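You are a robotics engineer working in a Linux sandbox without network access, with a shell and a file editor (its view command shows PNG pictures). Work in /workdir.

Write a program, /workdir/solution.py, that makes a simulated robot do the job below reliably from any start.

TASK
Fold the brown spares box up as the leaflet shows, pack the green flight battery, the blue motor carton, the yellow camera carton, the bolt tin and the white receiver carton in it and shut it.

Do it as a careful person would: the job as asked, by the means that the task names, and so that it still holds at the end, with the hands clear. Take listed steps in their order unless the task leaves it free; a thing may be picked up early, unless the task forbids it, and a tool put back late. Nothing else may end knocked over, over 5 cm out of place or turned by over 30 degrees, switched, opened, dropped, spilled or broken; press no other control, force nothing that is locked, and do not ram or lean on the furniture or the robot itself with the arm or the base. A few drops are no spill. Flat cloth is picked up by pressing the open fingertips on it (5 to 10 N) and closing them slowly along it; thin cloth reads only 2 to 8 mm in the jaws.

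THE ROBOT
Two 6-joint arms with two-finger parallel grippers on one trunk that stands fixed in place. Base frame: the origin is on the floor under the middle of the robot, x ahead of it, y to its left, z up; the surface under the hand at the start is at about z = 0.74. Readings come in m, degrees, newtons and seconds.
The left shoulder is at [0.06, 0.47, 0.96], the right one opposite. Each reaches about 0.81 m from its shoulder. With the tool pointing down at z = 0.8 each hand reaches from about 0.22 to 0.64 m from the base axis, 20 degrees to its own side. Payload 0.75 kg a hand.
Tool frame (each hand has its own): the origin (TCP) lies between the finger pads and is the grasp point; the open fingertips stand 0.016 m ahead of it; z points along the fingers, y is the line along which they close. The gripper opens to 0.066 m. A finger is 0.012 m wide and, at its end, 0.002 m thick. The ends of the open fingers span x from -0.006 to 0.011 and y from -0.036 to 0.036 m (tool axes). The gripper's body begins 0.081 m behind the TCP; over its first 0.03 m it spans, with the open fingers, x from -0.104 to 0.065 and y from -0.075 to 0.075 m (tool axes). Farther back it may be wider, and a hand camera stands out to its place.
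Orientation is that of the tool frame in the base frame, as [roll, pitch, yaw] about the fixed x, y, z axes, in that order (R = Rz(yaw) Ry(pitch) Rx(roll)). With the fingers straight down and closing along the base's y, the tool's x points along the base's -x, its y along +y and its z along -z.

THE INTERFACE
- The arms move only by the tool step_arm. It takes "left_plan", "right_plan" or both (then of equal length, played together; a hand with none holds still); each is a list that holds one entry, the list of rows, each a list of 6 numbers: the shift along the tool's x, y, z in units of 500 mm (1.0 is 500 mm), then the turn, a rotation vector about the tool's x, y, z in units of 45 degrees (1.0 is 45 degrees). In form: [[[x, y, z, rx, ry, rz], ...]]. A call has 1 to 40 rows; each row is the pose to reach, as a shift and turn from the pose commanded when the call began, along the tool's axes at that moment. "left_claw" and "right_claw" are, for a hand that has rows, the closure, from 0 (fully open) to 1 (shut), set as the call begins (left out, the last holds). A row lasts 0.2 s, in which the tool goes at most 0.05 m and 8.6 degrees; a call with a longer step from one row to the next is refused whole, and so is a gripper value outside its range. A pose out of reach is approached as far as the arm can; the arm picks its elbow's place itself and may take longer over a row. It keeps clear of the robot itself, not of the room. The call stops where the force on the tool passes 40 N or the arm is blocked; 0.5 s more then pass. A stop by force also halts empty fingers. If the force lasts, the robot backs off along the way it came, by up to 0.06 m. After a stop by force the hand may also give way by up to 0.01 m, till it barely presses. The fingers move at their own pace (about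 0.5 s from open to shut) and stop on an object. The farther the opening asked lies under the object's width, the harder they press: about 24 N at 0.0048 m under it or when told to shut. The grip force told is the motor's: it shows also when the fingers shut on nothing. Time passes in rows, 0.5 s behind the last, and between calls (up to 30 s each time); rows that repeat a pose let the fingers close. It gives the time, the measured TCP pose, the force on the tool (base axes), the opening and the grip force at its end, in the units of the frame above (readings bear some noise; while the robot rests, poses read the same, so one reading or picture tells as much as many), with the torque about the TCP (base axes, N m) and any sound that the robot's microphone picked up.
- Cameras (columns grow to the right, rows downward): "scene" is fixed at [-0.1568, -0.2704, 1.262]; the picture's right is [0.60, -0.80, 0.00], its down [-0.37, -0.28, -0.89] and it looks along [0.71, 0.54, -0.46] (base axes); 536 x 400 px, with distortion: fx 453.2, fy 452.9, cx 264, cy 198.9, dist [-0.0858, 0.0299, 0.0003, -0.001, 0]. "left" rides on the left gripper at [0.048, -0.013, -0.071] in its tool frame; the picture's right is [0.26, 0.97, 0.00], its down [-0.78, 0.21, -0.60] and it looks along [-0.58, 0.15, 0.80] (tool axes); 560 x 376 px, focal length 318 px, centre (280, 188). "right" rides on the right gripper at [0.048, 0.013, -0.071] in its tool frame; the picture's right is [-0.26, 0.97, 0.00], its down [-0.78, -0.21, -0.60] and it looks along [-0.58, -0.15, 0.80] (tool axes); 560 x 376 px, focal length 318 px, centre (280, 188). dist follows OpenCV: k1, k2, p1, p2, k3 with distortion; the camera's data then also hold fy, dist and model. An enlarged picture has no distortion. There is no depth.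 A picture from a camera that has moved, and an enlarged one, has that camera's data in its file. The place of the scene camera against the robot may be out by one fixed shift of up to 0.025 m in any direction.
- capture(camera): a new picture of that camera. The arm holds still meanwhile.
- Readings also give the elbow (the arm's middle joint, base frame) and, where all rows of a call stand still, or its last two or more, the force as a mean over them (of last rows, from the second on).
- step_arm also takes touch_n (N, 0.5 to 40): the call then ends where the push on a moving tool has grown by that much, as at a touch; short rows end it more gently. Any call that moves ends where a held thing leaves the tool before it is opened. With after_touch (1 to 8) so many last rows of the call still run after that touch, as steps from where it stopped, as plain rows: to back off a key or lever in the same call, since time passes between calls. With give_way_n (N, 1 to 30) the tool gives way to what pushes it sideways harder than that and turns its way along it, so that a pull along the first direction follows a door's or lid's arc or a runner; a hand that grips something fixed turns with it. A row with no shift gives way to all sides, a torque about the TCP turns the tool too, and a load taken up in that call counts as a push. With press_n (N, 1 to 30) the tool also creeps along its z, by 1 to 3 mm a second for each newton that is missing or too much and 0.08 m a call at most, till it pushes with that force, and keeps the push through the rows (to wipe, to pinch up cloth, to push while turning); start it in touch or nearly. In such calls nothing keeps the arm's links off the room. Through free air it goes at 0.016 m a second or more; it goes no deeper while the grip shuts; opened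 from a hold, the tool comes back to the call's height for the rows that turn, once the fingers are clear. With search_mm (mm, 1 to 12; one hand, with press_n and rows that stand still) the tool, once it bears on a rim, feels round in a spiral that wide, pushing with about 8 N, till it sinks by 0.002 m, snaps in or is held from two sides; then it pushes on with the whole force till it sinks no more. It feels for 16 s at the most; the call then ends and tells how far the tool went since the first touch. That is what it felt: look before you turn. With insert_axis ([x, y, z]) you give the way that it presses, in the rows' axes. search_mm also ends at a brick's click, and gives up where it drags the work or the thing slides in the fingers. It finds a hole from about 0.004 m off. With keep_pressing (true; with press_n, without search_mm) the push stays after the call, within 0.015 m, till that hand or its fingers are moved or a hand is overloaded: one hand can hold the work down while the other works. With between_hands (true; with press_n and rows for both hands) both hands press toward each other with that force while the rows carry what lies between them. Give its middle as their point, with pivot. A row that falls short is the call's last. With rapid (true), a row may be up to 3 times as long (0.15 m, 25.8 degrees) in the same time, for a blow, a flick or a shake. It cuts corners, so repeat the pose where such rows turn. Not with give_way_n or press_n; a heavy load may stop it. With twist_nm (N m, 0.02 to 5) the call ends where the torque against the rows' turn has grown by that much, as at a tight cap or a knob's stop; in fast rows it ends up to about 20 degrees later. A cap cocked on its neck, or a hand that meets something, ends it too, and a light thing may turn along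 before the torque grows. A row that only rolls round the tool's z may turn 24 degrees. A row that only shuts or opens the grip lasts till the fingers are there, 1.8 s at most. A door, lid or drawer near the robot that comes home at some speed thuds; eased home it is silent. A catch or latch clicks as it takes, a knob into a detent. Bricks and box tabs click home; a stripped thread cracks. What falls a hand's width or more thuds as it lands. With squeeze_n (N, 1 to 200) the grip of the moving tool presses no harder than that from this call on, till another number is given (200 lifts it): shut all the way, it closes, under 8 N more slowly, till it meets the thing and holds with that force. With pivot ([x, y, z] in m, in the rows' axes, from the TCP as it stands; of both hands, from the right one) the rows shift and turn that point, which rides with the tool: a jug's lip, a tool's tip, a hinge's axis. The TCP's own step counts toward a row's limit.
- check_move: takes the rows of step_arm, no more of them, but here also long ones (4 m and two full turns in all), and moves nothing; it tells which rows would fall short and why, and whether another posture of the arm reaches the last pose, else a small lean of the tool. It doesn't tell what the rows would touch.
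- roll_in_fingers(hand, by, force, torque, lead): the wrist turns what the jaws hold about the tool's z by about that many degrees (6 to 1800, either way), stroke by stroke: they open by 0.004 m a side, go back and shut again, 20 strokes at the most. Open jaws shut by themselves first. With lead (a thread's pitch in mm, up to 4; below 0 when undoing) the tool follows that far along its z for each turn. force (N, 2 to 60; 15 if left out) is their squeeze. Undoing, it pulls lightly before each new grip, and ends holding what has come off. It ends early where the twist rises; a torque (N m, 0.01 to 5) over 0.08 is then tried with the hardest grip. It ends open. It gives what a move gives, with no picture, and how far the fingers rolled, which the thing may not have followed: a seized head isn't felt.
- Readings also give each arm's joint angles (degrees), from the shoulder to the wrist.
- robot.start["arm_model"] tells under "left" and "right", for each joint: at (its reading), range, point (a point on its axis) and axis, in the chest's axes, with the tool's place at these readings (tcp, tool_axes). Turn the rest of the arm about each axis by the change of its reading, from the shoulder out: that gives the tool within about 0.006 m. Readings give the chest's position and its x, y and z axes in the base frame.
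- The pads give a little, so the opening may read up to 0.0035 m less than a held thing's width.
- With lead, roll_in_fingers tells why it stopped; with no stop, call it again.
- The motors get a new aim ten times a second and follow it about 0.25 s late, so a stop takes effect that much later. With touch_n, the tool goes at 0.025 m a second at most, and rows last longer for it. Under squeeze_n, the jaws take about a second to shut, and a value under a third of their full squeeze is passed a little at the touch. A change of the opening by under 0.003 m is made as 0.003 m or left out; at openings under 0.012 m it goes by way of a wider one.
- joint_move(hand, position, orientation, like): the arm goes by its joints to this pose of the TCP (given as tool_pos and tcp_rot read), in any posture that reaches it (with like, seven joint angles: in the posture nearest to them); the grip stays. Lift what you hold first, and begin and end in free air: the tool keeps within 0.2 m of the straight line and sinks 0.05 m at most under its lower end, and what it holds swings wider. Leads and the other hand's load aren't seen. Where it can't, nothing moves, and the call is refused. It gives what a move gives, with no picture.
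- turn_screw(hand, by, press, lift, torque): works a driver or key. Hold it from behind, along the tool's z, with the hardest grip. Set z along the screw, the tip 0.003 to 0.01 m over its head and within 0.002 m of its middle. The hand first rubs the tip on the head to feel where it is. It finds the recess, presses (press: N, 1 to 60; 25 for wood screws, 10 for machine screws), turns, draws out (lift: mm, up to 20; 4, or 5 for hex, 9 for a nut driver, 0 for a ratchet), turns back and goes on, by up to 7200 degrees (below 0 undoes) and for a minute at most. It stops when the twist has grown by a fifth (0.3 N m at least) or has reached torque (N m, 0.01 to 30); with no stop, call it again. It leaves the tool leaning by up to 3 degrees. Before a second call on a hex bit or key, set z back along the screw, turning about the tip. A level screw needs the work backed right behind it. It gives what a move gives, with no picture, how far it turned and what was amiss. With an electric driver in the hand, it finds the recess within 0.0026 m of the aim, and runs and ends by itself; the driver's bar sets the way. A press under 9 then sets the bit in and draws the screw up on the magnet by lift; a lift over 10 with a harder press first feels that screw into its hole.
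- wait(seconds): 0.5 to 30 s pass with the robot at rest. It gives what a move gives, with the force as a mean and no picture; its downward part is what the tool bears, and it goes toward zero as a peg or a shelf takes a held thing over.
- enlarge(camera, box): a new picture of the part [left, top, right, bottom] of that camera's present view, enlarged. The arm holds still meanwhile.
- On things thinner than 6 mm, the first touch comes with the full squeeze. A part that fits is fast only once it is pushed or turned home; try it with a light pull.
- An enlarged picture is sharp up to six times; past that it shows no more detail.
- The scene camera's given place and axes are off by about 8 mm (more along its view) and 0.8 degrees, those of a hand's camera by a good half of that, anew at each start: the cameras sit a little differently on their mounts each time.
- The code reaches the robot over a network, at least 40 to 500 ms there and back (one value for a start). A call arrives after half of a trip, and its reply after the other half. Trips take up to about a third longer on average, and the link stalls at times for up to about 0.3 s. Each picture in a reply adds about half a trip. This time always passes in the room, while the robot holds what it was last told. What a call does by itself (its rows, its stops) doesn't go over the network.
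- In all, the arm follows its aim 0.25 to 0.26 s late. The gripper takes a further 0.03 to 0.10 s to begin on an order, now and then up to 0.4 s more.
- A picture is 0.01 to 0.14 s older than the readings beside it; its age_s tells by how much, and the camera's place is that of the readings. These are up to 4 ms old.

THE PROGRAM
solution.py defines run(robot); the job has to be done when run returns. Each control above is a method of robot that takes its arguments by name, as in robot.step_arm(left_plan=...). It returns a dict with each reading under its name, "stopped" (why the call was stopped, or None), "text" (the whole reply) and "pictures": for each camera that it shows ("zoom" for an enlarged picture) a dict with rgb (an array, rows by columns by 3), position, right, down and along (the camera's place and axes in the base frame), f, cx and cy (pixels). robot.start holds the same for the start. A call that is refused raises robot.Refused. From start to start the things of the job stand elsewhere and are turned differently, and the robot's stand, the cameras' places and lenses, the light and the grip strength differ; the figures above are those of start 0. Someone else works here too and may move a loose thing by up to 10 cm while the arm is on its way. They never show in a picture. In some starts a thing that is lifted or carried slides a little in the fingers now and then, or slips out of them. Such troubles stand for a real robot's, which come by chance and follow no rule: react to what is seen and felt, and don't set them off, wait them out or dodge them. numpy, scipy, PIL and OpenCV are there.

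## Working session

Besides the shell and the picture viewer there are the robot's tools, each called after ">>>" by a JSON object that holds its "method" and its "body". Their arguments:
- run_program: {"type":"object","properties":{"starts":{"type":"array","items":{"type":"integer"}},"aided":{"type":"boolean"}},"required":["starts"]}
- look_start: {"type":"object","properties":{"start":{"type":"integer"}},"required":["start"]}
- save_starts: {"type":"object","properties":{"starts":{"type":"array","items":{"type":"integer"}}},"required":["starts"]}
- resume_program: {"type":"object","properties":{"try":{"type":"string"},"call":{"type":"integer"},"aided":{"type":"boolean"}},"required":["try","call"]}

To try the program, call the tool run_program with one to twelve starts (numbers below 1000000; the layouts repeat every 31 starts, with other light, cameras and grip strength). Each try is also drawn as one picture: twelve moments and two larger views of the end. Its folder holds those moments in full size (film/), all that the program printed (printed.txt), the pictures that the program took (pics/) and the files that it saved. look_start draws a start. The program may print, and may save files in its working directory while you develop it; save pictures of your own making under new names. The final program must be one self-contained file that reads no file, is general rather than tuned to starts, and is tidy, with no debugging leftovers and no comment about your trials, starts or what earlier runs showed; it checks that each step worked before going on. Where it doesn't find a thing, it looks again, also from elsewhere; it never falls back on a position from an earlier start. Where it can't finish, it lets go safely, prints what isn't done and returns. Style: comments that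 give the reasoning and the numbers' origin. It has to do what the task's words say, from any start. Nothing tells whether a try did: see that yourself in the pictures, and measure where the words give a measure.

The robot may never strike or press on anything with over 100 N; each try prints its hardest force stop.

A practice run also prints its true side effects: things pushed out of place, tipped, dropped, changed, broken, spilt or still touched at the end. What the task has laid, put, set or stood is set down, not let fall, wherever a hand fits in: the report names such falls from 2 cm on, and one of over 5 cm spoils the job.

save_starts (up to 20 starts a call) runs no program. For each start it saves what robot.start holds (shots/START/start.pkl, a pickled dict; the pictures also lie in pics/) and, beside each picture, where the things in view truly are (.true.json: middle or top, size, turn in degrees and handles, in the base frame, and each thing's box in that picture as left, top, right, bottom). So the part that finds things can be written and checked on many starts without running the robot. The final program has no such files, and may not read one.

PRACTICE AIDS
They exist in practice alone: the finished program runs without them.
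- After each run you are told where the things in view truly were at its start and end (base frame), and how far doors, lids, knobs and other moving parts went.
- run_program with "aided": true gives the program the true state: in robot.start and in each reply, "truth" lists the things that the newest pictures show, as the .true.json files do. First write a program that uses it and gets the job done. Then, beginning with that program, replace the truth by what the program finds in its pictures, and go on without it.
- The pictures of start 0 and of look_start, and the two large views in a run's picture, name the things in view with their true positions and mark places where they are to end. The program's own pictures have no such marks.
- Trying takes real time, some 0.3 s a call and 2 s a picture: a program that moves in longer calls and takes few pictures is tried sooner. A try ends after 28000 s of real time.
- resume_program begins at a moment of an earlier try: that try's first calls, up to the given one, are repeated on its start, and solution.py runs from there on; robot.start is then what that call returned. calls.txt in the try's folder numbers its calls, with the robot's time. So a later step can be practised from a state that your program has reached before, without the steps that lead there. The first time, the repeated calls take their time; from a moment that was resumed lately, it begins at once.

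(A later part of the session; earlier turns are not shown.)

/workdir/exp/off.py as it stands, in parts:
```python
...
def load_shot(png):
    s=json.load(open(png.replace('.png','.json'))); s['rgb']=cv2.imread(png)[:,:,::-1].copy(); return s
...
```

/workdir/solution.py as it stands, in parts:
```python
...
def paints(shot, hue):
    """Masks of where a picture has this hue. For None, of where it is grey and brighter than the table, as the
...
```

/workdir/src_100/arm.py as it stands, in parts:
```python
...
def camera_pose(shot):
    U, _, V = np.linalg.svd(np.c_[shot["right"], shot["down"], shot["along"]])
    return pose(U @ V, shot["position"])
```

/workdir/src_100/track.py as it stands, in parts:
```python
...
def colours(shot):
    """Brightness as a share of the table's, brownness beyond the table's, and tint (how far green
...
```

View /workdir/m0.png

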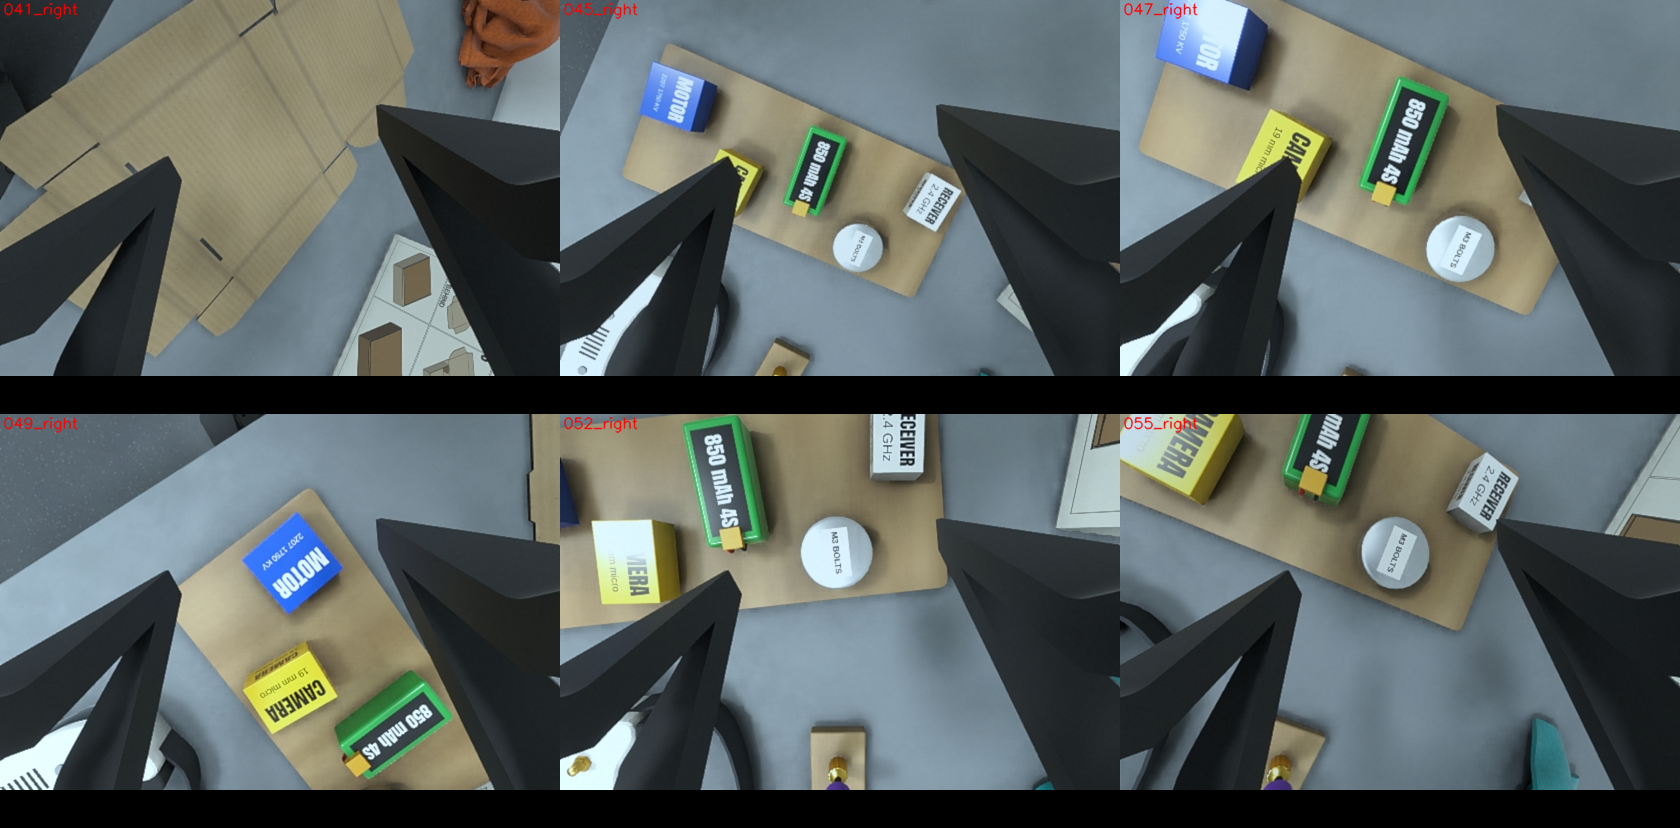

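```bash
cd /workdir; cat exp/off.py; grep -n "def colours" -A28 src/see.py; grep -n "def evidence" -A22 src/see.py; ls exp | tr '\n' ' '; grep -n "spot" exp/*.py | head -20
```

```text
# offline helpers
import sys,json,pickle,glob
sys.path[:0]=['/workdir/src']
from survey import *
np.set_printoptions(precision=2,suppress=True,linewidth=200)
def load_shot(png):
    s=json.load(open(png.replace('.png','.json'))); s['rgb']=cv2.imread(png)[:,:,::-1].copy(); return s
def posed(arm,s):
    s['q']=arm.chain.inverse(camera_pose(s)@inv(arm.told_mount)); s['pose']=arm.true(s['q'])@arm.mount
    points=hand_points(OPEN); s['open']=np.ones(s['rgb'].shape[:2],np.uint8)
    s['open']-=cv2.dilate(painted(s,[apply(arm.true(s['q']),points[(k*points[:,1]>0)&(points[:,2]>-.06)]) for k in (-1,1)]),np.ones((13,13))); return s
def truth(n):
    T={}
    for f in glob.glob(f'/workdir/shots/{n}/pics/*.true.json'):
        d=json.load(open(f)); d=d['things'] if isinstance(d,dict) else d
        for t in d: T[t['name']]=t
    return T
def start(n): return pickle.load(open(f'/workdir/shots/{n}/start.pkl','rb'))
def place(n): b=truth(n)['brown spares box']; return on_table(*b['centre'][:2],np.radians(b['yaw']),.74)
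def load_ck(path):
    import __main__
    for c in (Bench,Rig,Arm,Chain,Ground,Box,Block): setattr(__main__,c.__name__,c)
    Arm.stand=np.eye(4); Bench.relayed=[]; Bench.doubted=None; return pickle.load(open(path,'rb'))
blank_old.py dev.py dev_old.py e1.py e10.py e11.py e12.py e13.py e14.py e15.py e16.py e17.py e18.py e19.py e2.py e20.py e21.py e22.py e23.py e24.py e25.py e26.py e27.py e28.py e29.py e3.py e30.py e31.py e32.py e33.py e34.py e35.py e36.py e37.py e38.py e39.py e4.py e40.py e41.py e42.py e43.py e44.py e45.py e46.py e47.py e48.py e49.py e5.py e50.py e6.py e7.py e8.py e9.py full.py kin_old.py o1.py o10.py o11.py o12.py o13.py o14.py o15.py o16.py o17.py o18.py o19.py o2.py o20.py o21.py o22.py o23.py o24.py o25.py o25a.txt o25b.txt o26.py o27.py o27a.txt o28.py o3.py o4.py o5.py o6.py o7.py o8.py o9.py off.py rectall.py rfdraw.py rfshow.py slip.py t1.py x91.py x94.py x95.py x96.py x97.py x98.py exp/dev.py:62:def _spot(r,shot,name,*a):
exp/dev.py:65:    (say if share>.5 else det)(f"  {s.n} {s.t:.0f}s spot {name.split()[0]} {share:.2f} {e}")
exp/dev.py:68:    G=globals(); wrap(G,'refit',_refit); wrap(G,'spot',_spot); wrap(Bench,'track',_track); wrap(G,'calibrate',_calibrate)
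exp/e34.py:5:    for name,(size,spot) in GOODS.items():
exp/e34.py:7:        goal=box.place@on_table(spot[0]*MM,spot[1]*MM,np.pi/2*(name[0]=='w'),CARD)
exp/e36.py:23:    for name,(size,spot) in GOODS.items():
exp/e36.py:25:        goal=box.place@on_table(spot[0]*MM,spot[1]*MM,np.pi/2*(name[0]=='w'),CARD)
exp/e38.py:5:    for name,(size,spot) in GOODS.items():
exp/e38.py:9:        goal=box.place@on_table(spot[0]*MM,spot[1]*MM,np.pi/2*(name[0]=='w'),CARD)
exp/e7.py:10:    for a,spots in ((L,[(-90,0,0,0),(-90,0,180,0),(-90,0,90,0),(90,0,0,0),(0,-150,0,0),(0,200,0,0),(0,0,0,25),(0,0,0,-25)]),(R,[(0,200,0,0),(90,120,0,0),(-50,250,0,0),(0,280,90,0)])):
exp/e7.py:11:        for px,py,yaw,lean in spots:
exp/o16.py:10:        m=re.search(r'^\s+(\d+) \d+s spot (\w+) .*@\[(.*)\]',l)
exp/o18.py:17:        inside=[(0,spot_of(b.box,name),heading_of(b.box.place)+t) for t in (0,np.pi)]
exp/o4.py:7:        share,b=spot(s,name,np.array(size)*MM,.74)
```

```bash
cd /workdir; cat src/see.py; cat exp/o16.py; cat exp/dev.py
```

```text
from arm import *
# ---------------------------------------------------------------- pictures

def layers(shot):
    """Brightness and brownness. Card is far redder than blue under any lamp; the table, the
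    walls and the robot are grey. The 60 keeps the grain of dark places down."""
    if "light" not in shot:
        rgb = shot["rgb"].astype(np.float32)
        shot["light"] = rgb.sum(2)
        shot["brown"] = (rgb[..., 0] - rgb[..., 2]) / (shot["light"] + 60)
    return shot["light"], shot["brown"]


def normals(shot, view, points, along, outward):
    """Pixels of edge points and the edges' normals in the picture, pointing outward."""
    uv = pixels(shot, apply(view, points))
    t = pixels(shot, apply(view, points + along * MM)) - uv
    n = np.c_[t[:, 1], -t[:, 0]] / (np.linalg.norm(t, axis=1)[:, None] + 1e-9)
    out = pixels(shot, apply(view, points + outward * MM)) - uv
    return uv, n * np.sign((n * out).sum(1))[:, None]


def steepest_fall(image, uv, n, reach):
    """Where, within 'reach' pixels along each normal, the image falls most over 3 pixels."""
    k = np.arange(-reach - 2, reach + 2.1, 0.5)
    lines = uv[:, None] + k[None, :, None] * n[:, None]
    side = np.c_[n[:, 1], -n[:, 0]][:, None]
    values = sum(sample(image, lines + side * d) for d in (-1.5, 0, 1.5)) / 3
    fall = cv2.GaussianBlur(values[:, :-6] - values[:, 6:], (5, 1), 0)
    i, r = fall[:, 1:-1].argmax(1) + 1, np.arange(len(uv))
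    a, b, c = fall[r, i - 1], fall[r, i], fall[r, i + 1]
    offset = k[i + 3] + np.clip(0.25 * (a - c) / np.minimum(a - 2 * b + c, -1e-6), -0.5, 0.5)
    return uv + offset[:, None] * n, b


class Edges:
    """Points of a model's edges and where a picture shows them."""

    def __init__(self, shot, points, n, hits, keep):
        self.shot, self.points, self.n, self.hits = shot, points[keep], n[keep], hits[keep]

    def misfit(self, view):
        return ((pixels(self.shot, apply(view, self.points)) - self.hits) * self.n).sum(1)


def finger_edges(shot, view, reach):
    """The outline of the two open fingertips, dark against what lies behind."""
    points, along, outward = [], [], []
    for k in (-1, 1):
        for a, b, out in (((9.0, 35.2, 14), (13.0, 43.8, -6), (1, 0, 0)),
                          ((7.1, 33, 16), (0.1, 33, 16), (0, -1, 0)),
                          ((-2.1, 33.2, 14), (-10.2, 35.4, -9), (0, -1, 0))):
            a, b, out = np.multiply([a, b, out], [1, k, 1])
            points += list(np.linspace(a, b, 8) * MM)
            along += [unit(b - a)] * 8
            outward += [out] * 8
    points = np.array(points)
    uv, n = normals(shot, view, points, np.array(along), np.array(outward, float))
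    hits, rise = steepest_fall(-layers(shot)[0], uv, n, reach)
    return Edges(shot, points, n, hits, rise > 50)


# Half the outline of the flat blank (mm), from a rectified picture of it. Origin: the middle of
# the floor panel, on the table; y runs toward the lid.
HALF = np.array([(36, -200), (38, -203), (69, -203), (71, -200), (90.8, -200), (94.3, -144), (100.3, -144),
                 (100.3, -148), (136.5, -148), (146, -128), (146, -89.2), (148, -89.2), (148, 89.2),
                 (146, 89.2), (146, 128), (136.5, 148), (100.3, 148), (93, 149.6), (101, 151.3), (109.5, 157),
                 (118, 167.5), (127, 182), (135, 197.5), (135, 293), (93, 309.6), (92.7, 316.7), (87, 317),
                 (76, 359.6)]) * MM
OUTLINE = np.vstack([HALF, HALF[::-1] * [-1, 1]])
CARD = 3 * MM


def rim_points(polygon, step=6 * MM):
    """Points along the sides of a polygon (counter-clockwise), with the sides' directions."""
    points, along = [], []
    for a, b in zip(polygon, np.roll(polygon, -1, 0)):
        length = np.linalg.norm(b - a)
        if length > 8 * MM:
            n = int(length / step)
            points += list(a + (np.arange(n)[:, None] + 0.5) / n * (b - a))
            along += [(b - a) / length] * n
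    return np.pad(points, ((0, 0), (0, 1))), np.pad(along, ((0, 0), (0, 1)))


def card_edges(shot, view, points, along, outward, reach):
    """Where card gives way to something grey that is not a dark finger in front of it."""
    light, brown = layers(shot)
    uv, n = normals(shot, view, points, along, outward)
    hits, fall = steepest_fall(brown, uv, n, reach)
    inner, outer = sample(light, hits[:, None] + np.array([-3, 3])[:, None] * n[:, None]).T
    keep = (fall > 0.05) & in_view(shot, hits) & (outer > 0.45 * inner) & (apply(view, points)[:, 2] > 0.03)
    return Edges(shot, points, n, hits, keep)


def blank_edges(shot, view, reach):
    points, along = rim_points(OUTLINE)
    outward = np.cross(along, Z)
    # Where the cut face is in view, the outline is its lower edge.
    points[:, 2] = np.where(((inv(view)[:3, 3] - points) * outward).sum(1) > 0, 0, CARD)
    return card_edges(shot, view, points, along, outward, reach)


def fit_view(find, shot, view, reaches, doubt=(0.05, 0.1)):
    """Refine the pose of a model in the camera's axes, in ever narrower searches. 'doubt' is
    how far (m, radians) it may go for the cost of one pixel."""
    for reach in reaches:
        edges = find(shot, view, reach)
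        x = least_squares(lambda x: np.r_[edges.misfit(nudge(x) @ view), x / np.repeat(doubt, 3)],
                          np.zeros(6), loss="cauchy", f_scale=max(0.4, reach / 8), x_scale=0.01, max_nfev=25).x
        view = nudge(x) @ view
    return view, find(shot, view, reaches[-1])


def borne_out(fit):
    """How many of a fit's edge points lie where the picture shows them."""
    view, edges = fit
    return (np.abs(edges.misfit(view)) < 0.7).sum()


def fingertips(arm, shots):
    """The fit of the open fingertips, which are the same in all pictures of a hand's camera. A finger
    has several edges side by side, so the fit begins from all round the camera's given seat."""
    bright = dict(shots[0], rgb=np.percentile([s["rgb"] for s in shots], 75, axis=0))
    bright.pop("light", None)
    return max((fit_view(finger_edges, bright, pose(p=p) @ inv(arm.mount), (20, 10, 5, 2), (0.01, 0.003))
                for p in product((-0.009, 0, 0.009), repeat=3)), key=borne_out)


def calibrate(seen, blank):
    """Find the errors of each arm's build, and the blank's place, from {arm: (the fingertips' edges,
    fits of the flat blank)}. Returns the blank's pose and the misfit, which is about 0.5 if all agrees."""
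    # The spreads follow the robot's data sheet: the hand is off by some degrees, the camera's seat by
    # 5 mm and 0.4 degrees. A picture's own pose may be off by 0.5 mm and 0.1 degrees (play in the gears).
    spread = np.r_[np.radians([0.8, 0.6, 0.6, 2.4, 2, 2.2]), [5 * MM] * 3, np.radians([0.45] * 3),
                   [1 * MM] * 3, [3 * MM] * 3, np.radians([0.35] * 2)]
    play = np.r_[[0.5 * MM] * 3, np.radians([0.1] * 3)]
    base = np.r_[blank[:2, 3], np.arctan2(blank[1, 0], blank[0, 0]), blank[2, 3]]

    def whitened(edges, view):
        """The edges' own best view and the matrix that weighs a step from it."""
        fit = least_squares(lambda x: edges.misfit(nudge(x) @ view), np.zeros(6), loss="cauchy", f_scale=0.4, x_scale=0.01)
        info = fit.jac.T @ fit.jac / 0.6 ** 2 + np.eye(6)
        return nudge(fit.x) @ view, np.linalg.cholesky(np.linalg.inv(np.linalg.inv(info) + np.diag(play ** 2))).T

    measured = {arm: [(e.shot["q"], *whitened(e, view)) for view, e in views]
                for arm, (_, views) in seen.items()}

    def unpack(x):
        for arm, errors in zip(seen, x[4:].reshape(-1, len(spread))):
            arm.correct(errors * spread)
        return on_table(*(base + x[:4] * [0.03, 0.03, 0.1, 0.002]))

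    def misfit(x):
        B, out = unpack(x), [x]
        for arm, (tips, _) in seen.items():
            out.append(tips.misfit(inv(arm.mount)) / 1.0)
            for q, view, weight in measured[arm]:
                D = inv(arm.true(q) @ arm.mount) @ B @ inv(view)
                out.append(weight @ np.r_[D[:3, 3], rotvec(D[:3, :3])])
        return np.concatenate(out)

    fit = least_squares(misfit, np.zeros(4 + len(spread) * len(seen)), loss="soft_l1", f_scale=2)
    return unpack(fit.x), np.sqrt(np.mean(fit.fun ** 2))
import glob,re,numpy as np
for d in sorted(glob.glob('/workdir/runs/090*')+glob.glob('/workdir/runs/088*')+glob.glob('/workdir/runs/073*')):
    last=None; pos={}; out=[]
    for l in open(d+'/detail.txt'):
        m=re.search(r'^\s+(\d+) \d+s ([lr]) (\S+) tips.*@(-?\d+),(-?\d+),(-?\d+),(-?\d+)',l)
        if m:
            p=np.array(m.groups()[3:5],float)
            if last is not None and np.linalg.norm(p-last)>15 and 'carry_by' not in l: out.append(f'box {m[1]} {m[3][:18]} {p-last}')
            last=p
        m=re.search(r'^\s+(\d+) \d+s spot (\w+) .*@\[(.*)\]',l)
        if m:
            p=np.array(m[3].split(),float)
            if m[2] in pos and np.linalg.norm(p-pos[m[2]])>8: out.append(f'{m[2]} {m[1]} {p-pos[m[2]]}')
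            pos[m[2]]=p
        m=re.search(r'carried (\w+)',l)
        if m: pos.pop({'motor':'blue','camera':'yellow','flight':'green','tin':'bolt','receiver':'white'}[m[1]],None)
    print(d[-11:],out[:8])
from main import *
import os, pickle, sys, time, traceback
np.set_printoptions(precision=1,suppress=True,linewidth=200)
LOG=open('log.txt','w'); DET=open('detail.txt','w')
_print=print
def say(*a): _print(*a,file=LOG,flush=True); det(*a)
def det(*a): _print(*a,file=DET,flush=True)
KNOWN={}; CUR={}
class Spy:
    def __init__(s,robot,n=0): s.r=robot; s.n=n; s.start=robot.start; s.Refused=robot.Refused; s.t=0; s.note(robot.start); CUR['spy']=s
    def note(s,r):
        s.last=r; s.t=r.get('time',s.t)
        if r.get('truth'): s.truth={t['name'].replace('brown spares box','').strip():t for t in r['truth']}; KNOWN.update(s.truth)
    def __getattr__(s,name):
        def f(**k):
            s.n+=1; r=getattr(s.r,name)(**k); s.note(r)
            if r.get('stopped'): (det if 'left the tool' in r['stopped'] else say)('   STOP',s.n,r['stopped'][:90])
            for l in r['text'].split('\n'):
                if any(w in l for w in ('sound','click','thud','heard','short','slid')): say('   TXT',s.n,l[:160])
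            if name=='step_arm' and 'bench' in CUR and 'corr' in CUR and CUR['bench'].box is not None: step_note(s,r,k)
            return r
        return f
def angles(T=None): return ' '.join(f"{short(n)}={t['now']:.0f}" for n,t in sorted((T or CUR['spy'].truth).items()) if 'now' in t and abs(t['now'])>1.5)
def step_note(s,r,k):
    b=CUR['bench']; side='left' if 'left_plan' in k else 'right'; a=getattr(b.rig,side); a.read(r); B=CUR['corr']@true_place(); t=KNOWN['']
    T=inv(B)@a.now
    if T[2,3]<CUR.get("high",.12): det(f"    {s.n} {s.t:.0f}s {side[0]} {sys._getframe(4).f_code.co_name}<{sys._getframe(5).f_code.co_name} tips {apply(T,finger(1,a.width))*1000} {apply(T,finger(-1,a.width))*1000} w={a.width*1000:.1f} g={r[side+'_grip_force']:.0f} F={(B[:3,:3].T@a.force).round()} | {angles()} @{t['centre'][0]*1000:.0f},{t['centre'][1]*1000:.0f},{t['centre'][2]*1000-740:.0f},{t['yaw']:.0f}")
def checkpoint(name,bench):
    spy=bench.rig.robot; bench.rig.robot=None
    import __main__
    for c in (Bench,Rig,Arm,Chain,Ground,Box,Block): c.__module__='__main__'; setattr(__main__,c.__name__,c)
    pickle.dump(dict(n=spy.n,bench=bench,known=KNOWN,corr=CUR.get('corr')),open(f'ck_{name}.pkl','wb')); bench.rig.robot=spy; say(f'CK {name} {spy.n} {spy.t:.0f}s')
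def restore(robot,path):
    import __main__
    for c in (Bench,Rig,Arm,Chain,Ground,Box,Block): setattr(__main__,c.__name__,c)
    Arm.stand=np.eye(4); Bench.relayed=[]; Bench.doubted=None; d=pickle.load(open(path,'rb')); KNOWN.update(d['known']); CUR['corr']=d['corr']; CUR['bench']=b=d['bench']; b.box=Box(b.box.place,b.box.angle); b.rig.robot=Spy(robot,d['n']); b.rig.robot.truth=KNOWN; return b
def true_place(): b=KNOWN['']; return on_table(*b['centre'][:2],np.radians(b['yaw']),0.74)
def snap(rig,name,P,w=70):
    c=CUR.get('scene') or rig.look(); CUR['scene']=c; u=pixels(c,apply(inv(camera_pose(c)),P)); H,W=400,536
    x=int(np.clip(u[0]-w,0,W-2*w)); y=int(np.clip(u[1]-w*.75,0,H-1.5*w))
    z=rig.call('enlarge',camera='scene',box=[x,y,x+2*w,y+int(1.5*w)])['pictures']['zoom']
    cv2.imwrite(f's_{rig.robot.n:03d}_{name}.png',z['rgb'][:,:,::-1])
def short(n): return ''.join(w[0] for w in n.split()).upper()
def save_map(bench,name='map.png'):
    g=bench.ground; im=np.zeros(g.SHAPE+(3,),np.uint8); im[...,1]=np.clip(g.to_things*2500,0,200)*(g.to_things>0)+50*(g.to_things>0); im[...,2]=200*(g.to_tall<0); im[...,0]=255*g.board
    for s in bench.box.slabs():
        c=np.int32((s[:,1::-1]-g.LOW[::-1])/g.CELL); cv2.polylines(im,[cv2.convexHull(c)],True,(255,255,255))
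    cv2.imwrite(name,im[::-1,::-1])
def wrap(owner,name,after):
    f=owner[name] if isinstance(owner,dict) else getattr(owner,name)
    def g(*a,**k):
        r=f(*a,**k); after(r,*a,**k); return r
    owner.__setitem__(name,g) if isinstance(owner,dict) else setattr(owner,name,g)
def _refit(r,box,shots,loose,**k):
    share,b=r; s=CUR['spy']; D=inv(CUR['corr']@true_place())@b.place
    f=f'rf_{s.n:04d}.pkl'
    if not os.path.exists(f): pickle.dump(dict(shots=[dict(cam={k:shot[k] for k in ('f','cx','cy')},png=cv2.imencode('.png',shot['rgb'][:,:,::-1])[1].tobytes(),pose=shot['pose'],open=np.packbits(shot['open'])) for shot in shots],place=box.place,angle=box.angle,loose=loose,true=CUR['corr']@true_place(),ang={n:t['now'] for n,t in KNOWN.items() if 'now' in t}),open(f,'wb'))
    CUR.setdefault('shares',[]).append(share)
def _track(r,bench,point=None,loose=None,*a,**k):
    b=bench.box; s=CUR['spy']; D=inv(CUR['corr']@true_place())@b.place; share=CUR.pop('shares'); loose=loose or {}
    say(f"  {s.n} {s.t:.0f}s fit {max(share[-6:]):.2f}{'*%d'%len(share) if len(share)>1 else ''} e {D[0,3]*1000:.0f},{D[1,3]*1000:.0f},{np.degrees(heading_of(D)):.1f} @{b.place[0,3]*1000:.0f},{b.place[1,3]*1000:.0f},{np.degrees(heading_of(b.place))%360:.0f}",*[f"{short(n)} {b.angle[n]:.0f}/{KNOWN.get(n,{}).get('now',-99):.0f}"+('' if n in s.truth else '?') for n in loose])
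def _spot(r,shot,name,*a):
    share,b=r; t=KNOWN.get(name); s=CUR['spy']; e=''
    if b is not None and t and 'corr' in CUR: e=f"e {(b.place[:3,3]-apply(CUR['corr'],[*t['centre'][:2],t['foot_top_z'][0]]))*1000} {(np.degrees(heading_of(b.place))-t['yaw']+45)%90-45:.0f} @{np.multiply(t['centre'],1000).round()}"
    (say if share>.5 else det)(f"  {s.n} {s.t:.0f}s spot {name.split()[0]} {share:.2f} {e}")
def _calibrate(r,*a): CUR['corr']=r[0]@inv(true_place()); say('cal',round(r[1],2),(r[0]-true_place())[:3,3]*1000)
def hook():
    G=globals(); wrap(G,'refit',_refit); wrap(G,'spot',_spot); wrap(Bench,'track',_track); wrap(G,'calibrate',_calibrate)
    wrap(Bench,'best',lambda r,b,arm,o,what,*a: (say if r[1]<3 else det)('  best',what,round(r[1]),*((r[0].flip,r[0].lean,r[0].along) if isinstance(r[0],Stance) else ())))
    G['print']=lambda *a,**k: _print(*a,**k) if k else say('  PRINT',*[str(x)[:110] for x in a])
    def _carry(r,bench,name):
        t=KNOWN[name]; p=apply(inv(true_place()),t['centre'])*1000; say(f"  {CUR['spy'].n} {CUR['spy'].t:.0f}s carried {name.split()[1]} {r} in box {p.round()} yaw {(t['yaw']-KNOWN['']['yaw']+45)%90-45:.0f}")
    wrap(G,'carry',_carry)
    wrap(G,'match',lambda r,shot,name,size,foot,around,*a: sys._getframe(2).f_code.co_name=='pick_up' and say(f"   hover {r[0]:.2f} {(r[1][:2,3]-around[:2])*1000}"))
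    wrap(Bench,'withdraw',lambda r,b,arm: say('  WITHDRAW',arm.side,repr(sys.exc_info()[1])))
def stepwise(rig):
    """every pose of a move in a call of its own"""
    f=Rig.move
    def g(self,arm,*poses,**k):
        for i,T in enumerate(poses): f(self,arm,T,**(k if i==len(poses)-1 else k|{'rest':0}))
    Rig.move=g; CUR['high']=.4
def begin(robot):
    hook(); CUR['bench']=b=Bench(Rig(Spy(robot))); return b
def guarded(f):
    def run(robot):
        try: f(robot)
        except Exception: say('FAILED',traceback.format_exc()[-700:])
    return run
def resume(robot,*paths):
    """the checkpoint among these whose arms stand where the robot's do"""
    import __main__,glob
    for c in (Bench,Rig,Arm,Chain,Ground,Box,Block): setattr(__main__,c.__name__,c)
    def far(p):
        d=pickle.load(open(p,'rb')); return sum(np.linalg.norm(a.reading[:3,3]-robot.start[a.side+'_tool_pos']) for a in d['bench'].rig.arms)
    p=min((f for q in paths for f in glob.glob('/workdir/runs/'+q)),key=far); say('resume',p[14:],round(far(p)*1000,1)); b=restore(robot,p); hook(); return b
```

```bash
cd /workdir; grep -n "def colours" -B2 -A16 src/*.py; grep -n "def evidence" -A16 src/*.py; cat > exp/o29.py <<'E'
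from off import *
from track import *
rows=[]
for f in ['045','052','055']:
    s=load_shot(f'/workdir/runs/101_start69/pics/{f}_right.png'); s['open']=np.ones(s['rgb'].shape[:2],np.uint8)
    s['pose']=camera_pose(s)
    light,brown,tint=colours(s)
    m=paints(s,None)
    rows.append(np.hstack([s['rgb'][:,:,::-1], np.uint8(np.dstack([m[0]*255,m[1]*255,m[1]*0])), np.uint8(np.clip(np.dstack([(light-0.7)*250,128+brown*1500,128+tint*1500]),0,255))]))
    if f=='052':
        for y in range(100,180,8): print(y,*[f'{light[y,x]:.2f}/{brown[y,x]:.3f}' for x in range(238,318,10)])
cv2.imwrite('/workdir/m0.png',np.vstack(rows))
E
cd exp; python3 o29.py
```

```text
src/track.py-2-# ---------------------------------------------------------------- finding the box
src/track.py-3-
src/track.py:4:def colours(shot):
src/track.py-5-    """Brightness as a share of the table's, brownness beyond the table's, and tint (how far green
src/track.py-6-    lies under the mean of red and blue). The table is what is grey and not dark."""
src/track.py-7-    if "colours" not in shot:
src/track.py-8-        rgb = cv2.GaussianBlur(shot["rgb"].astype(np.float32), (3, 3), 0)
src/track.py-9-        light = rgb.sum(2)
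src/track.py-10-        brown, tint = (rgb @ np.float32([[1, 1], [0, -2], [-1, 1]]) / (light[..., None] + 60)).transpose(2, 0, 1)
src/track.py-11-        grey = (np.abs(brown - 0.01) < 0.07) & (np.abs(tint) < 0.04) & (light > 200) & (shot["open"] > 0)
src/track.py-12-        level = np.percentile(brown[grey], 35) if grey.any() else 0.0
src/track.py-13-        grey &= np.abs(brown - level) < 0.02
src/track.py-14-        shot["colours"] = light / (np.median(light[grey]) if grey.any() else 350.0), brown - np.float32(level), tint
src/track.py-15-    return shot["colours"]
src/track.py-16-
src/track.py-17-
src/track.py-18-def evidence(shot):
src/track.py-19-    """+1 where a picture shows card or wood, -1 where it shows something grey like the table, 0 at
src/track.py-20-    the robot and at all that has a colour. Under any lamp card is 0.13 browner than the table."""
src/track.py:18:def evidence(shot):
src/track.py-19-    """+1 where a picture shows card or wood, -1 where it shows something grey like the table, 0 at
src/track.py-20-    the robot and at all that has a colour. Under any lamp card is 0.13 browner than the table."""
src/track.py-21-    if "evidence" not in shot:
src/track.py-22-        light, brown, tint = colours(shot)
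src/track.py-23-        known = (light > np.where(brown > 0.06, 0.25, 0.5)) & (np.abs(tint + 0.01) < 0.06) & (np.abs(brown - 0.08) < 0.14)
src/track.py-24-        shot["evidence"] = np.float32(np.clip((brown - 0.06) / 0.03, -1, 1) * known * shot["open"])
src/track.py-25-    return shot["evidence"]
src/track.py-26-
src/track.py-27-
src/track.py-28-class Ground:
src/track.py-29-    """The table from above, in cells of 5 mm."""
src/track.py-30-
src/track.py-31-    CELL = 5 * MM
src/track.py-32-    LOW = np.array([0.1, -0.7])
src/track.py-33-    SHAPE = (160, 320)
src/track.py-34-    EDGE = 0.32  # the table's near edge lies before this x, wherever the robot stands
100 0.63/0.100 0.63/0.107 0.57/0.107 0.52/0.105 0.49/0.098 0.49/0.118 0.49/0.124 0.52/0.130
108 0.62/0.100 0.59/0.101 0.85/-0.005 0.94/-0.020 0.85/-0.019 0.79/-0.017 0.45/0.074 0.48/0.127
116 0.62/0.095 0.87/0.002 1.16/-0.019 1.17/-0.012 1.16/-0.010 0.86/-0.018 0.82/-0.019 0.26/0.107
124 0.62/0.087 1.19/-0.013 1.19/-0.014 1.17/-0.012 1.10/-0.011 0.96/-0.018 0.83/-0.019 0.76/-0.002
132 0.64/0.074 1.19/-0.013 1.19/-0.013 1.19/-0.013 0.91/-0.019 1.11/-0.015 0.87/-0.020 0.87/-0.019
140 0.67/0.071 1.19/-0.013 1.19/-0.013 1.19/-0.013 0.96/-0.015 1.18/-0.013 0.89/-0.021 0.88/-0.019
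148 0.67/0.083 1.19/-0.013 1.19/-0.012 1.19/-0.013 1.18/-0.010 1.19/-0.014 0.93/-0.022 0.88/-0.019
156 0.68/0.088 1.18/-0.013 1.19/-0.013 1.19/-0.013 0.88/-0.018 1.19/-0.013 0.97/-0.024 0.62/0.035
164 0.70/0.089 0.68/0.072 1.19/-0.012 1.19/-0.013 1.19/-0.013 1.13/-0.023 0.93/-0.020 0.55/0.099
172 0.73/0.089 0.70/0.087 0.70/0.071 1.10/-0.007 1.16/-0.013 0.80/0.008 0.57/0.095 0.63/0.104
```

View /workdir/m0.png

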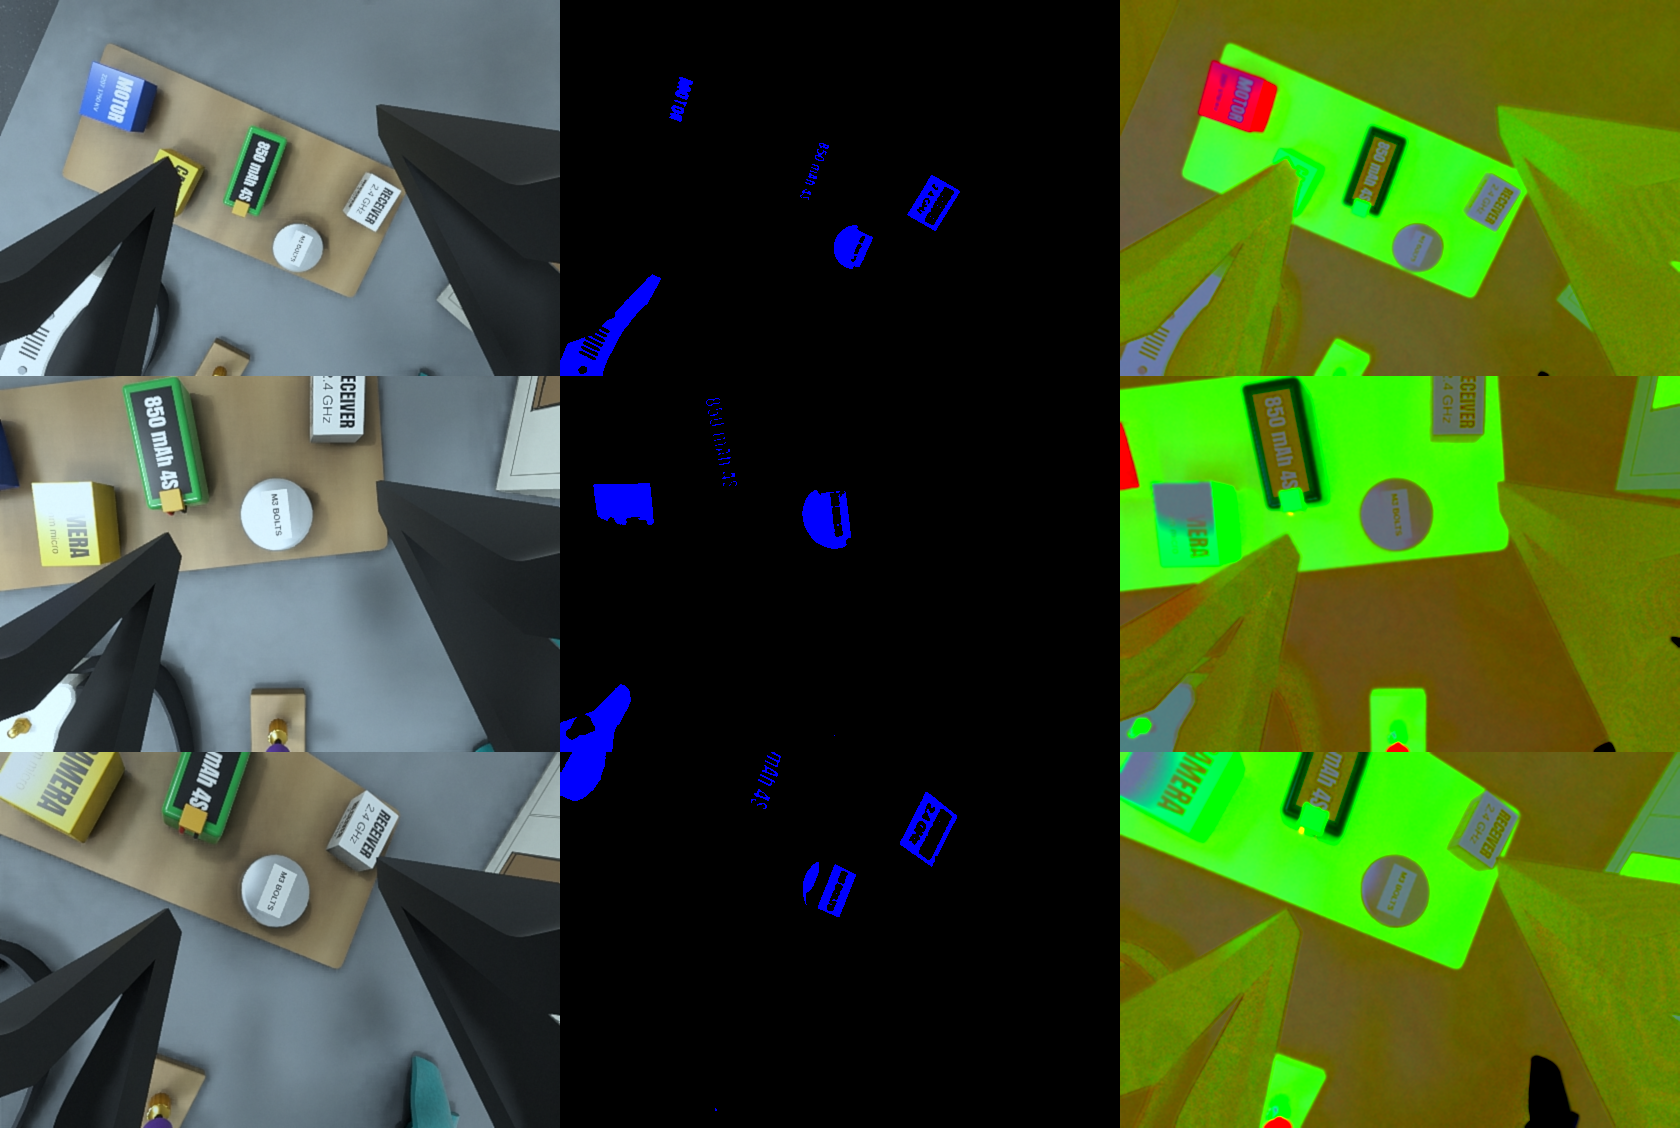

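```bash
cd /workdir; ls runs | tail -70 | tr '\n' ' '; ls runs/101_start62 | grep -v rf_; head -70 runs/101_start69/calls.txt | tail -36; cat exp/full.py; cat src/pack.py
```

```text
090_start28 090_start3 090_start5 090_start9 091_start20 092_start0 092_start10 092_start11 092_start12 092_start13 092_start2 092_start22 092_start3 092_start4 092_start6 092_start8 092_start9 093_start0 093_start13 093_start14 093_start15 093_start17 093_start18 093_start19 093_start21 093_start22 093_start23 093_start25 093_start6 094_start18 095_start18 096_start18 097_start18 098_start18 099_start31 099_start32 099_start36 099_start38 099_start47 099_start50 099_start51 099_start55 099_start57 099_start58 099_start60 099_start61 100_start63 100_start64 100_start65 100_start66 100_start70 100_start71 100_start72 100_start73 100_start74 100_start80 100_start84 100_start90 101_start105 101_start115 101_start62 101_start68 101_start69 101_start75 101_start81 101_start86 101_start88 101_start91 101_start96 101_start97 calls.txt
ck_1.pkl
ck_2.pkl
ck_3.pkl
ck_4.pkl
ck_5.pkl
ck_6.pkl
ck_7.pkl
ck_8.pkl
ck_l915.pkl
ck_lf364.pkl
ck_rf364.pkl
detail.txt
film
film.png
log.txt
map.png
pics
printed.txt
s_953_end.png
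solution.py
35 93.7 s capture
36 95.3 s step_arm
37 95.3 s capture
38 97.8 s step_arm
39 97.9 s capture
40 101.3 s step_arm
41 101.3 s capture
42 109.9 s step_arm
43 110.0 s capture
44 118.6 s step_arm
45 118.7 s capture
46 123.9 s step_arm
47 124.0 s capture
48 126.0 s step_arm
49 126.0 s capture
50 128.3 s step_arm
51 128.4 s capture
52 130.4 s step_arm
53 130.4 s capture
54 134.0 s step_arm
55 134.0 s capture
56 135.7 s step_arm
57 135.7 s capture
58 141.0 s step_arm
59 141.0 s capture
60 143.9 s step_arm
61 143.9 s capture
62 146.1 s step_arm
63 146.1 s capture
64 152.3 s step_arm
65 152.4 s capture
66 155.7 s step_arm
67 155.8 s capture
68 158.0 s step_arm
69 158.1 s capture
70 164.3 s step_arm
from dev import *
def play_steps(bench,first=0,last=99):
    G=globals(); f=G['close_lid']
    def g(bench):
        say('goods',*[apply(inv(true_place()),KNOWN[n]['centre'])[:2]*1000 for n in GOODS]); checkpoint('l%d'%bench.rig.robot.n,bench); CUR['high']=.4; f(bench); say(angles())
    G['close_lid']=g
    wrap(G,'roll_over',lambda r,b: say('rolled',r,angles()))
    for nm in ('raise_front','lock_front'):
        def h(bench,f=G[nm],nm=nm): checkpoint(nm[:1]+'f%d'%bench.rig.robot.n,bench); f(bench)
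        G[nm]=h
    try:
        for i,(what,step) in list(enumerate(STEPS))[first:last]:
            step(bench); say(angles()); checkpoint(str(i+1),bench)
            if i==0: save_map(bench)
        say('DONE')
    except Trouble as t: say('GAVE UP',t)
    leave(bench); bench.rig.call('wait',seconds=10); bench.box and snap(bench.rig,'end',bench.box.place[:3,3]+[0,0,.04]); say(angles())
@guarded
def run(robot): play_steps(begin(robot))
from fold import *
# ---------------------------------------------------------------- packing

# Where the goods go (mm, the box's axes): two rows that leave room for the open fingers, which
# close along y, and 12 mm or more for the wings and the flap. The two bright things lie apart, and the
# heavy ones at the back, where they hold the floor down while the back wall is raised.
SPOTS = dict(zip(GOODS, ((30, 36), (-46, 30), (-2, -35), (55, -29), (-57, -37))))
SPARE = 16 * MM  # by so much the jaws open wider than a thing


def spot_of(box, name):
    return apply(box.place, np.r_[np.array(SPOTS[name]) * MM, CARD])


def clasp(thing, foot, heading, lean):
    """The tool pose that holds the thing's upper 17 mm when it stands on 'foot'. The jaws close at
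    right angles to 'heading', and the hand leans about their line, so that they stay on its faces."""
    R = spin(2, heading)
    return tool(TIP, foot + Z * max(thing.size[2] - 17 * MM, 7 * MM), R @ spin(1, np.radians(lean)) @ -Z, R @ Y)


def comfort(bench, arm, T, width, blocks):
    """0 for a grip that leaves the joints 8 degrees and the hand 6 mm; a millimetre less counts as 3 degrees."""
    score = min(ease(arm, [shifted(T, Z * 0.06), T]) - 8, 0)
    if score > -20:
        score += 3 * min(bench.room([T, shifted(T, Z * 0.03)], blocks, min(width + SPARE, OPEN)).min() / MM - 6, 0)
    return score


def best_carry(bench, arm, name, thing, ends):
    """This arm's best way to take the thing to one of the ends (score, foot, heading of the grip):
    its score, the arm, the tool's first and last pose, and the width that it holds."""
    blocks, found = bench.blocks(arm, name, alone=True) + bench.panels(), []
    turns = range(0, 360, 30 if is_round(name, thing.size) else 90)

    def best(places, lean, width):
        poses = [(score, clasp(thing, foot, heading, lean)) for score, foot, heading in places]
        return max(((score + comfort(bench, arm, T, width, blocks), T) for score, T in poses), key=lambda way: way[0])

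    for width in {side for side in thing.size[:2] if side < 54 * MM}:
        starts = [(0, thing.place[:3, 3], heading_of(thing.place) + np.radians(turn))
                  for turn in turns if thing.size[int(turn % 180 != 90)] == width]
        for lean in range(-40, 41, 10):
            (first, start), (last, end) = best(starts, lean, width), best(ends, lean, width)
            found.append((first + last - abs(lean) / 10 - width / 0.03, arm, start, end, width))
    return max(found, key=lambda way: way[0])


def relays(bench, name):
    """Free places between the arms, where the right hand can leave a thing for the left one: on the
    bare table, or where another has stood, and not under the lid. The best reached come first."""
    ground, radius = bench.ground, np.hypot(*bench.goods[name].size[:2]) / 2
    blocks = bench.blocks(bench.rig.left, name, alone=True) + bench.panels()
    feet = [np.array([x, y, ground.height]) for x in np.arange(0.36, 0.5, 0.03) for y in np.arange(-0.15, 0.16, 0.025)]
    feet = [foot for foot in feet if ground.at(ground.to_things, foot) > radius] + bench.vacated
    feet = [foot for foot in feet if min(block.distance(foot + np.outer([0, 0.05, 0.1], Z)).min() for block in blocks) > radius + 0.022]
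    return sorted(feet, key=lambda foot: foot[0] + 1.5 * abs(foot[1]))[:8]


def next_carry(bench, name):
    """Only the left hand reaches into the box. Where it reaches the thing badly, the right one helps;
    it leaves the gripped width along x, so that both hands can lean toward it. To help once more
    with the same thing, it has to gain much."""
    (left, right), thing = bench.rig.arms, bench.goods[name]
    inside = [(0, spot_of(bench.box, name), heading_of(bench.box.place) + turn) for turn in (0, np.pi)]
    ways = [best_carry(bench, left, name, thing, inside)]
    if ways[0][0] < -8 and (feet := relays(bench, name)):
        onward = [best_carry(bench, left, name, Block(pose(spin(2, np.pi / 2), foot), thing.size), inside)[0] for foot in feet]
        ways.append(best_carry(bench, right, name, thing, [(score, foot, k * np.pi / 2) for score, foot in zip(onward, feet) for k in (-1, 1)]))
    score, *way = max(ways, key=lambda way: way[0] - 8 * bench.relayed.count(name) * (way[1] is right))
    if score < -45:
        raise Trouble(f"no hand finds a grip on the {name}")
    return way


def pick_up(bench, name, arm, T, width):
    """Take the thing at the pose T, if a last look shows that it is still there. That look is a poor
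    one, from so near, and does not count twice in a row against the good one that went before."""
    rig, thing = bench.rig, bench.goods[name]
    bench.travel(arm, shifted(T, Z * 0.06), OPEN)
    rig.move(arm, shifted(T, Z * 0.036), step=0.015)
    rig.settle(arm, 1.5 * MM, tries=2)
    share, place = match(without(rig.look(arm), bench.alike(name)), name, thing.size, thing.place[2, 3], thing.place[:3, 3],
                         0.02, 2 * MM, [heading_of(thing.place)])
    gone = share < 0.25 or gap(place, thing.place)[0] > 0.011
    bench.doubted = name if gone and bench.doubted != name else None
    if bench.doubted:
        raise Trouble("it is no longer where it was")
    rig.move(arm, T, step=0.007, width=min(width + SPARE, OPEN), squeeze_n=200)
    if arm.now[2, 3] > T[2, 3] + 6 * MM:
        raise Trouble("a finger has met something")
    rig.grip(arm, 0, rows=5, squeeze_n=18)
    if abs(arm.width - width + 1 * MM) > 4.5 * MM:
        raise Trouble("it is not between the jaws as planned")
    rig.move(arm, shifted(T, Z * 0.07), step=0.02, rest=0)


def put_down(bench, name, arm, T, width):
    """Set the thing down at the pose T. It may have slid lower in the jaws and then stands sooner,
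    but not by as much as another thing or a wall is high."""
    rig = bench.rig
    bench.travel(arm, shifted(T, Z * 0.085), carried=name)
    if arm.width < width - 8 * MM:
        raise Slipped("it has left the jaws")
    rig.move(arm, shifted(T, Z * 0.032), step=0.018)
    rig.settle(arm, 1.5 * MM, tries=1)
    for height in (14, 5, -1):
        rig.move(arm, shifted(T, Z * height * MM), step=0.006, loaded=True)
        left = arm.now[2, 3] - T[2, 3]
        if left > (height + 5) * MM:
            break
    if left > 17 * MM:
        rig.move(arm, shifted(T, Z * 0.085), step=0.02)
        raise Trouble("something is in its way")
    rig.grip(arm, min(width + 12 * MM, OPEN), rows=2, squeeze_n=200)
    rig.move(arm, shifted(T, Z * 0.075), step=0.02, rest=0)


def carry(bench, name):
    """Take the thing one leg on. True if it was set down in the box."""
    arm = next_carry(bench, name)[0]
    bench.make_room(arm, bench.goods[name].place[:3, 3])
    if not bench.sight(arm, [name], bench.goods[name].place[:3, 3]):
        bench.seek([name])
    arm, start, end, width = next_carry(bench, name)
    thing = bench.goods[name]
    bench.make_room(arm, np.minimum(start[:3, 3], end[:3, 3]) if arm is bench.rig.left else end[:3, 3])
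    pick_up(bench, name, arm, start, width)
    if thing.place[2, 3] > bench.ground.height and bench.ground.at(bench.ground.board, thing.place[:3, 3]):
        bench.vacated.append(thing.place[:3, 3])
    try:
        put_down(bench, name, arm, end, width)
    except Slipped:
        thing.place = pose(p=np.r_[arm.now[:2, 3], bench.ground.height])
        raise
    except Trouble:
        put_down(bench, name, arm, start, width)
        raise
    thing.place = end @ inv(start) @ thing.place
    if arm is bench.rig.right:
        bench.relayed.append(name)
    return arm is bench.rig.left


def pack(bench):
    """Put the goods in the box. One that has slipped and fallen in is taken up again and set in
    its place; one that has fallen on the lid presses that down, so the box is looked at each time."""
    set_down = False

    def is_packed():
        back_wall(bench)
        spot = spot_of(bench.box, name)
        return set_down and bench.sight(bench.rig.left, [name], spot) and np.linalg.norm(bench.goods[name].place[:2, 3] - spot[:2]) < 0.016

    def go():
        nonlocal set_down
        set_down = False
        set_down = carry(bench, name)

    for name in GOODS:
        bench.until(is_packed, go, f"pack the {name}", 9)
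```

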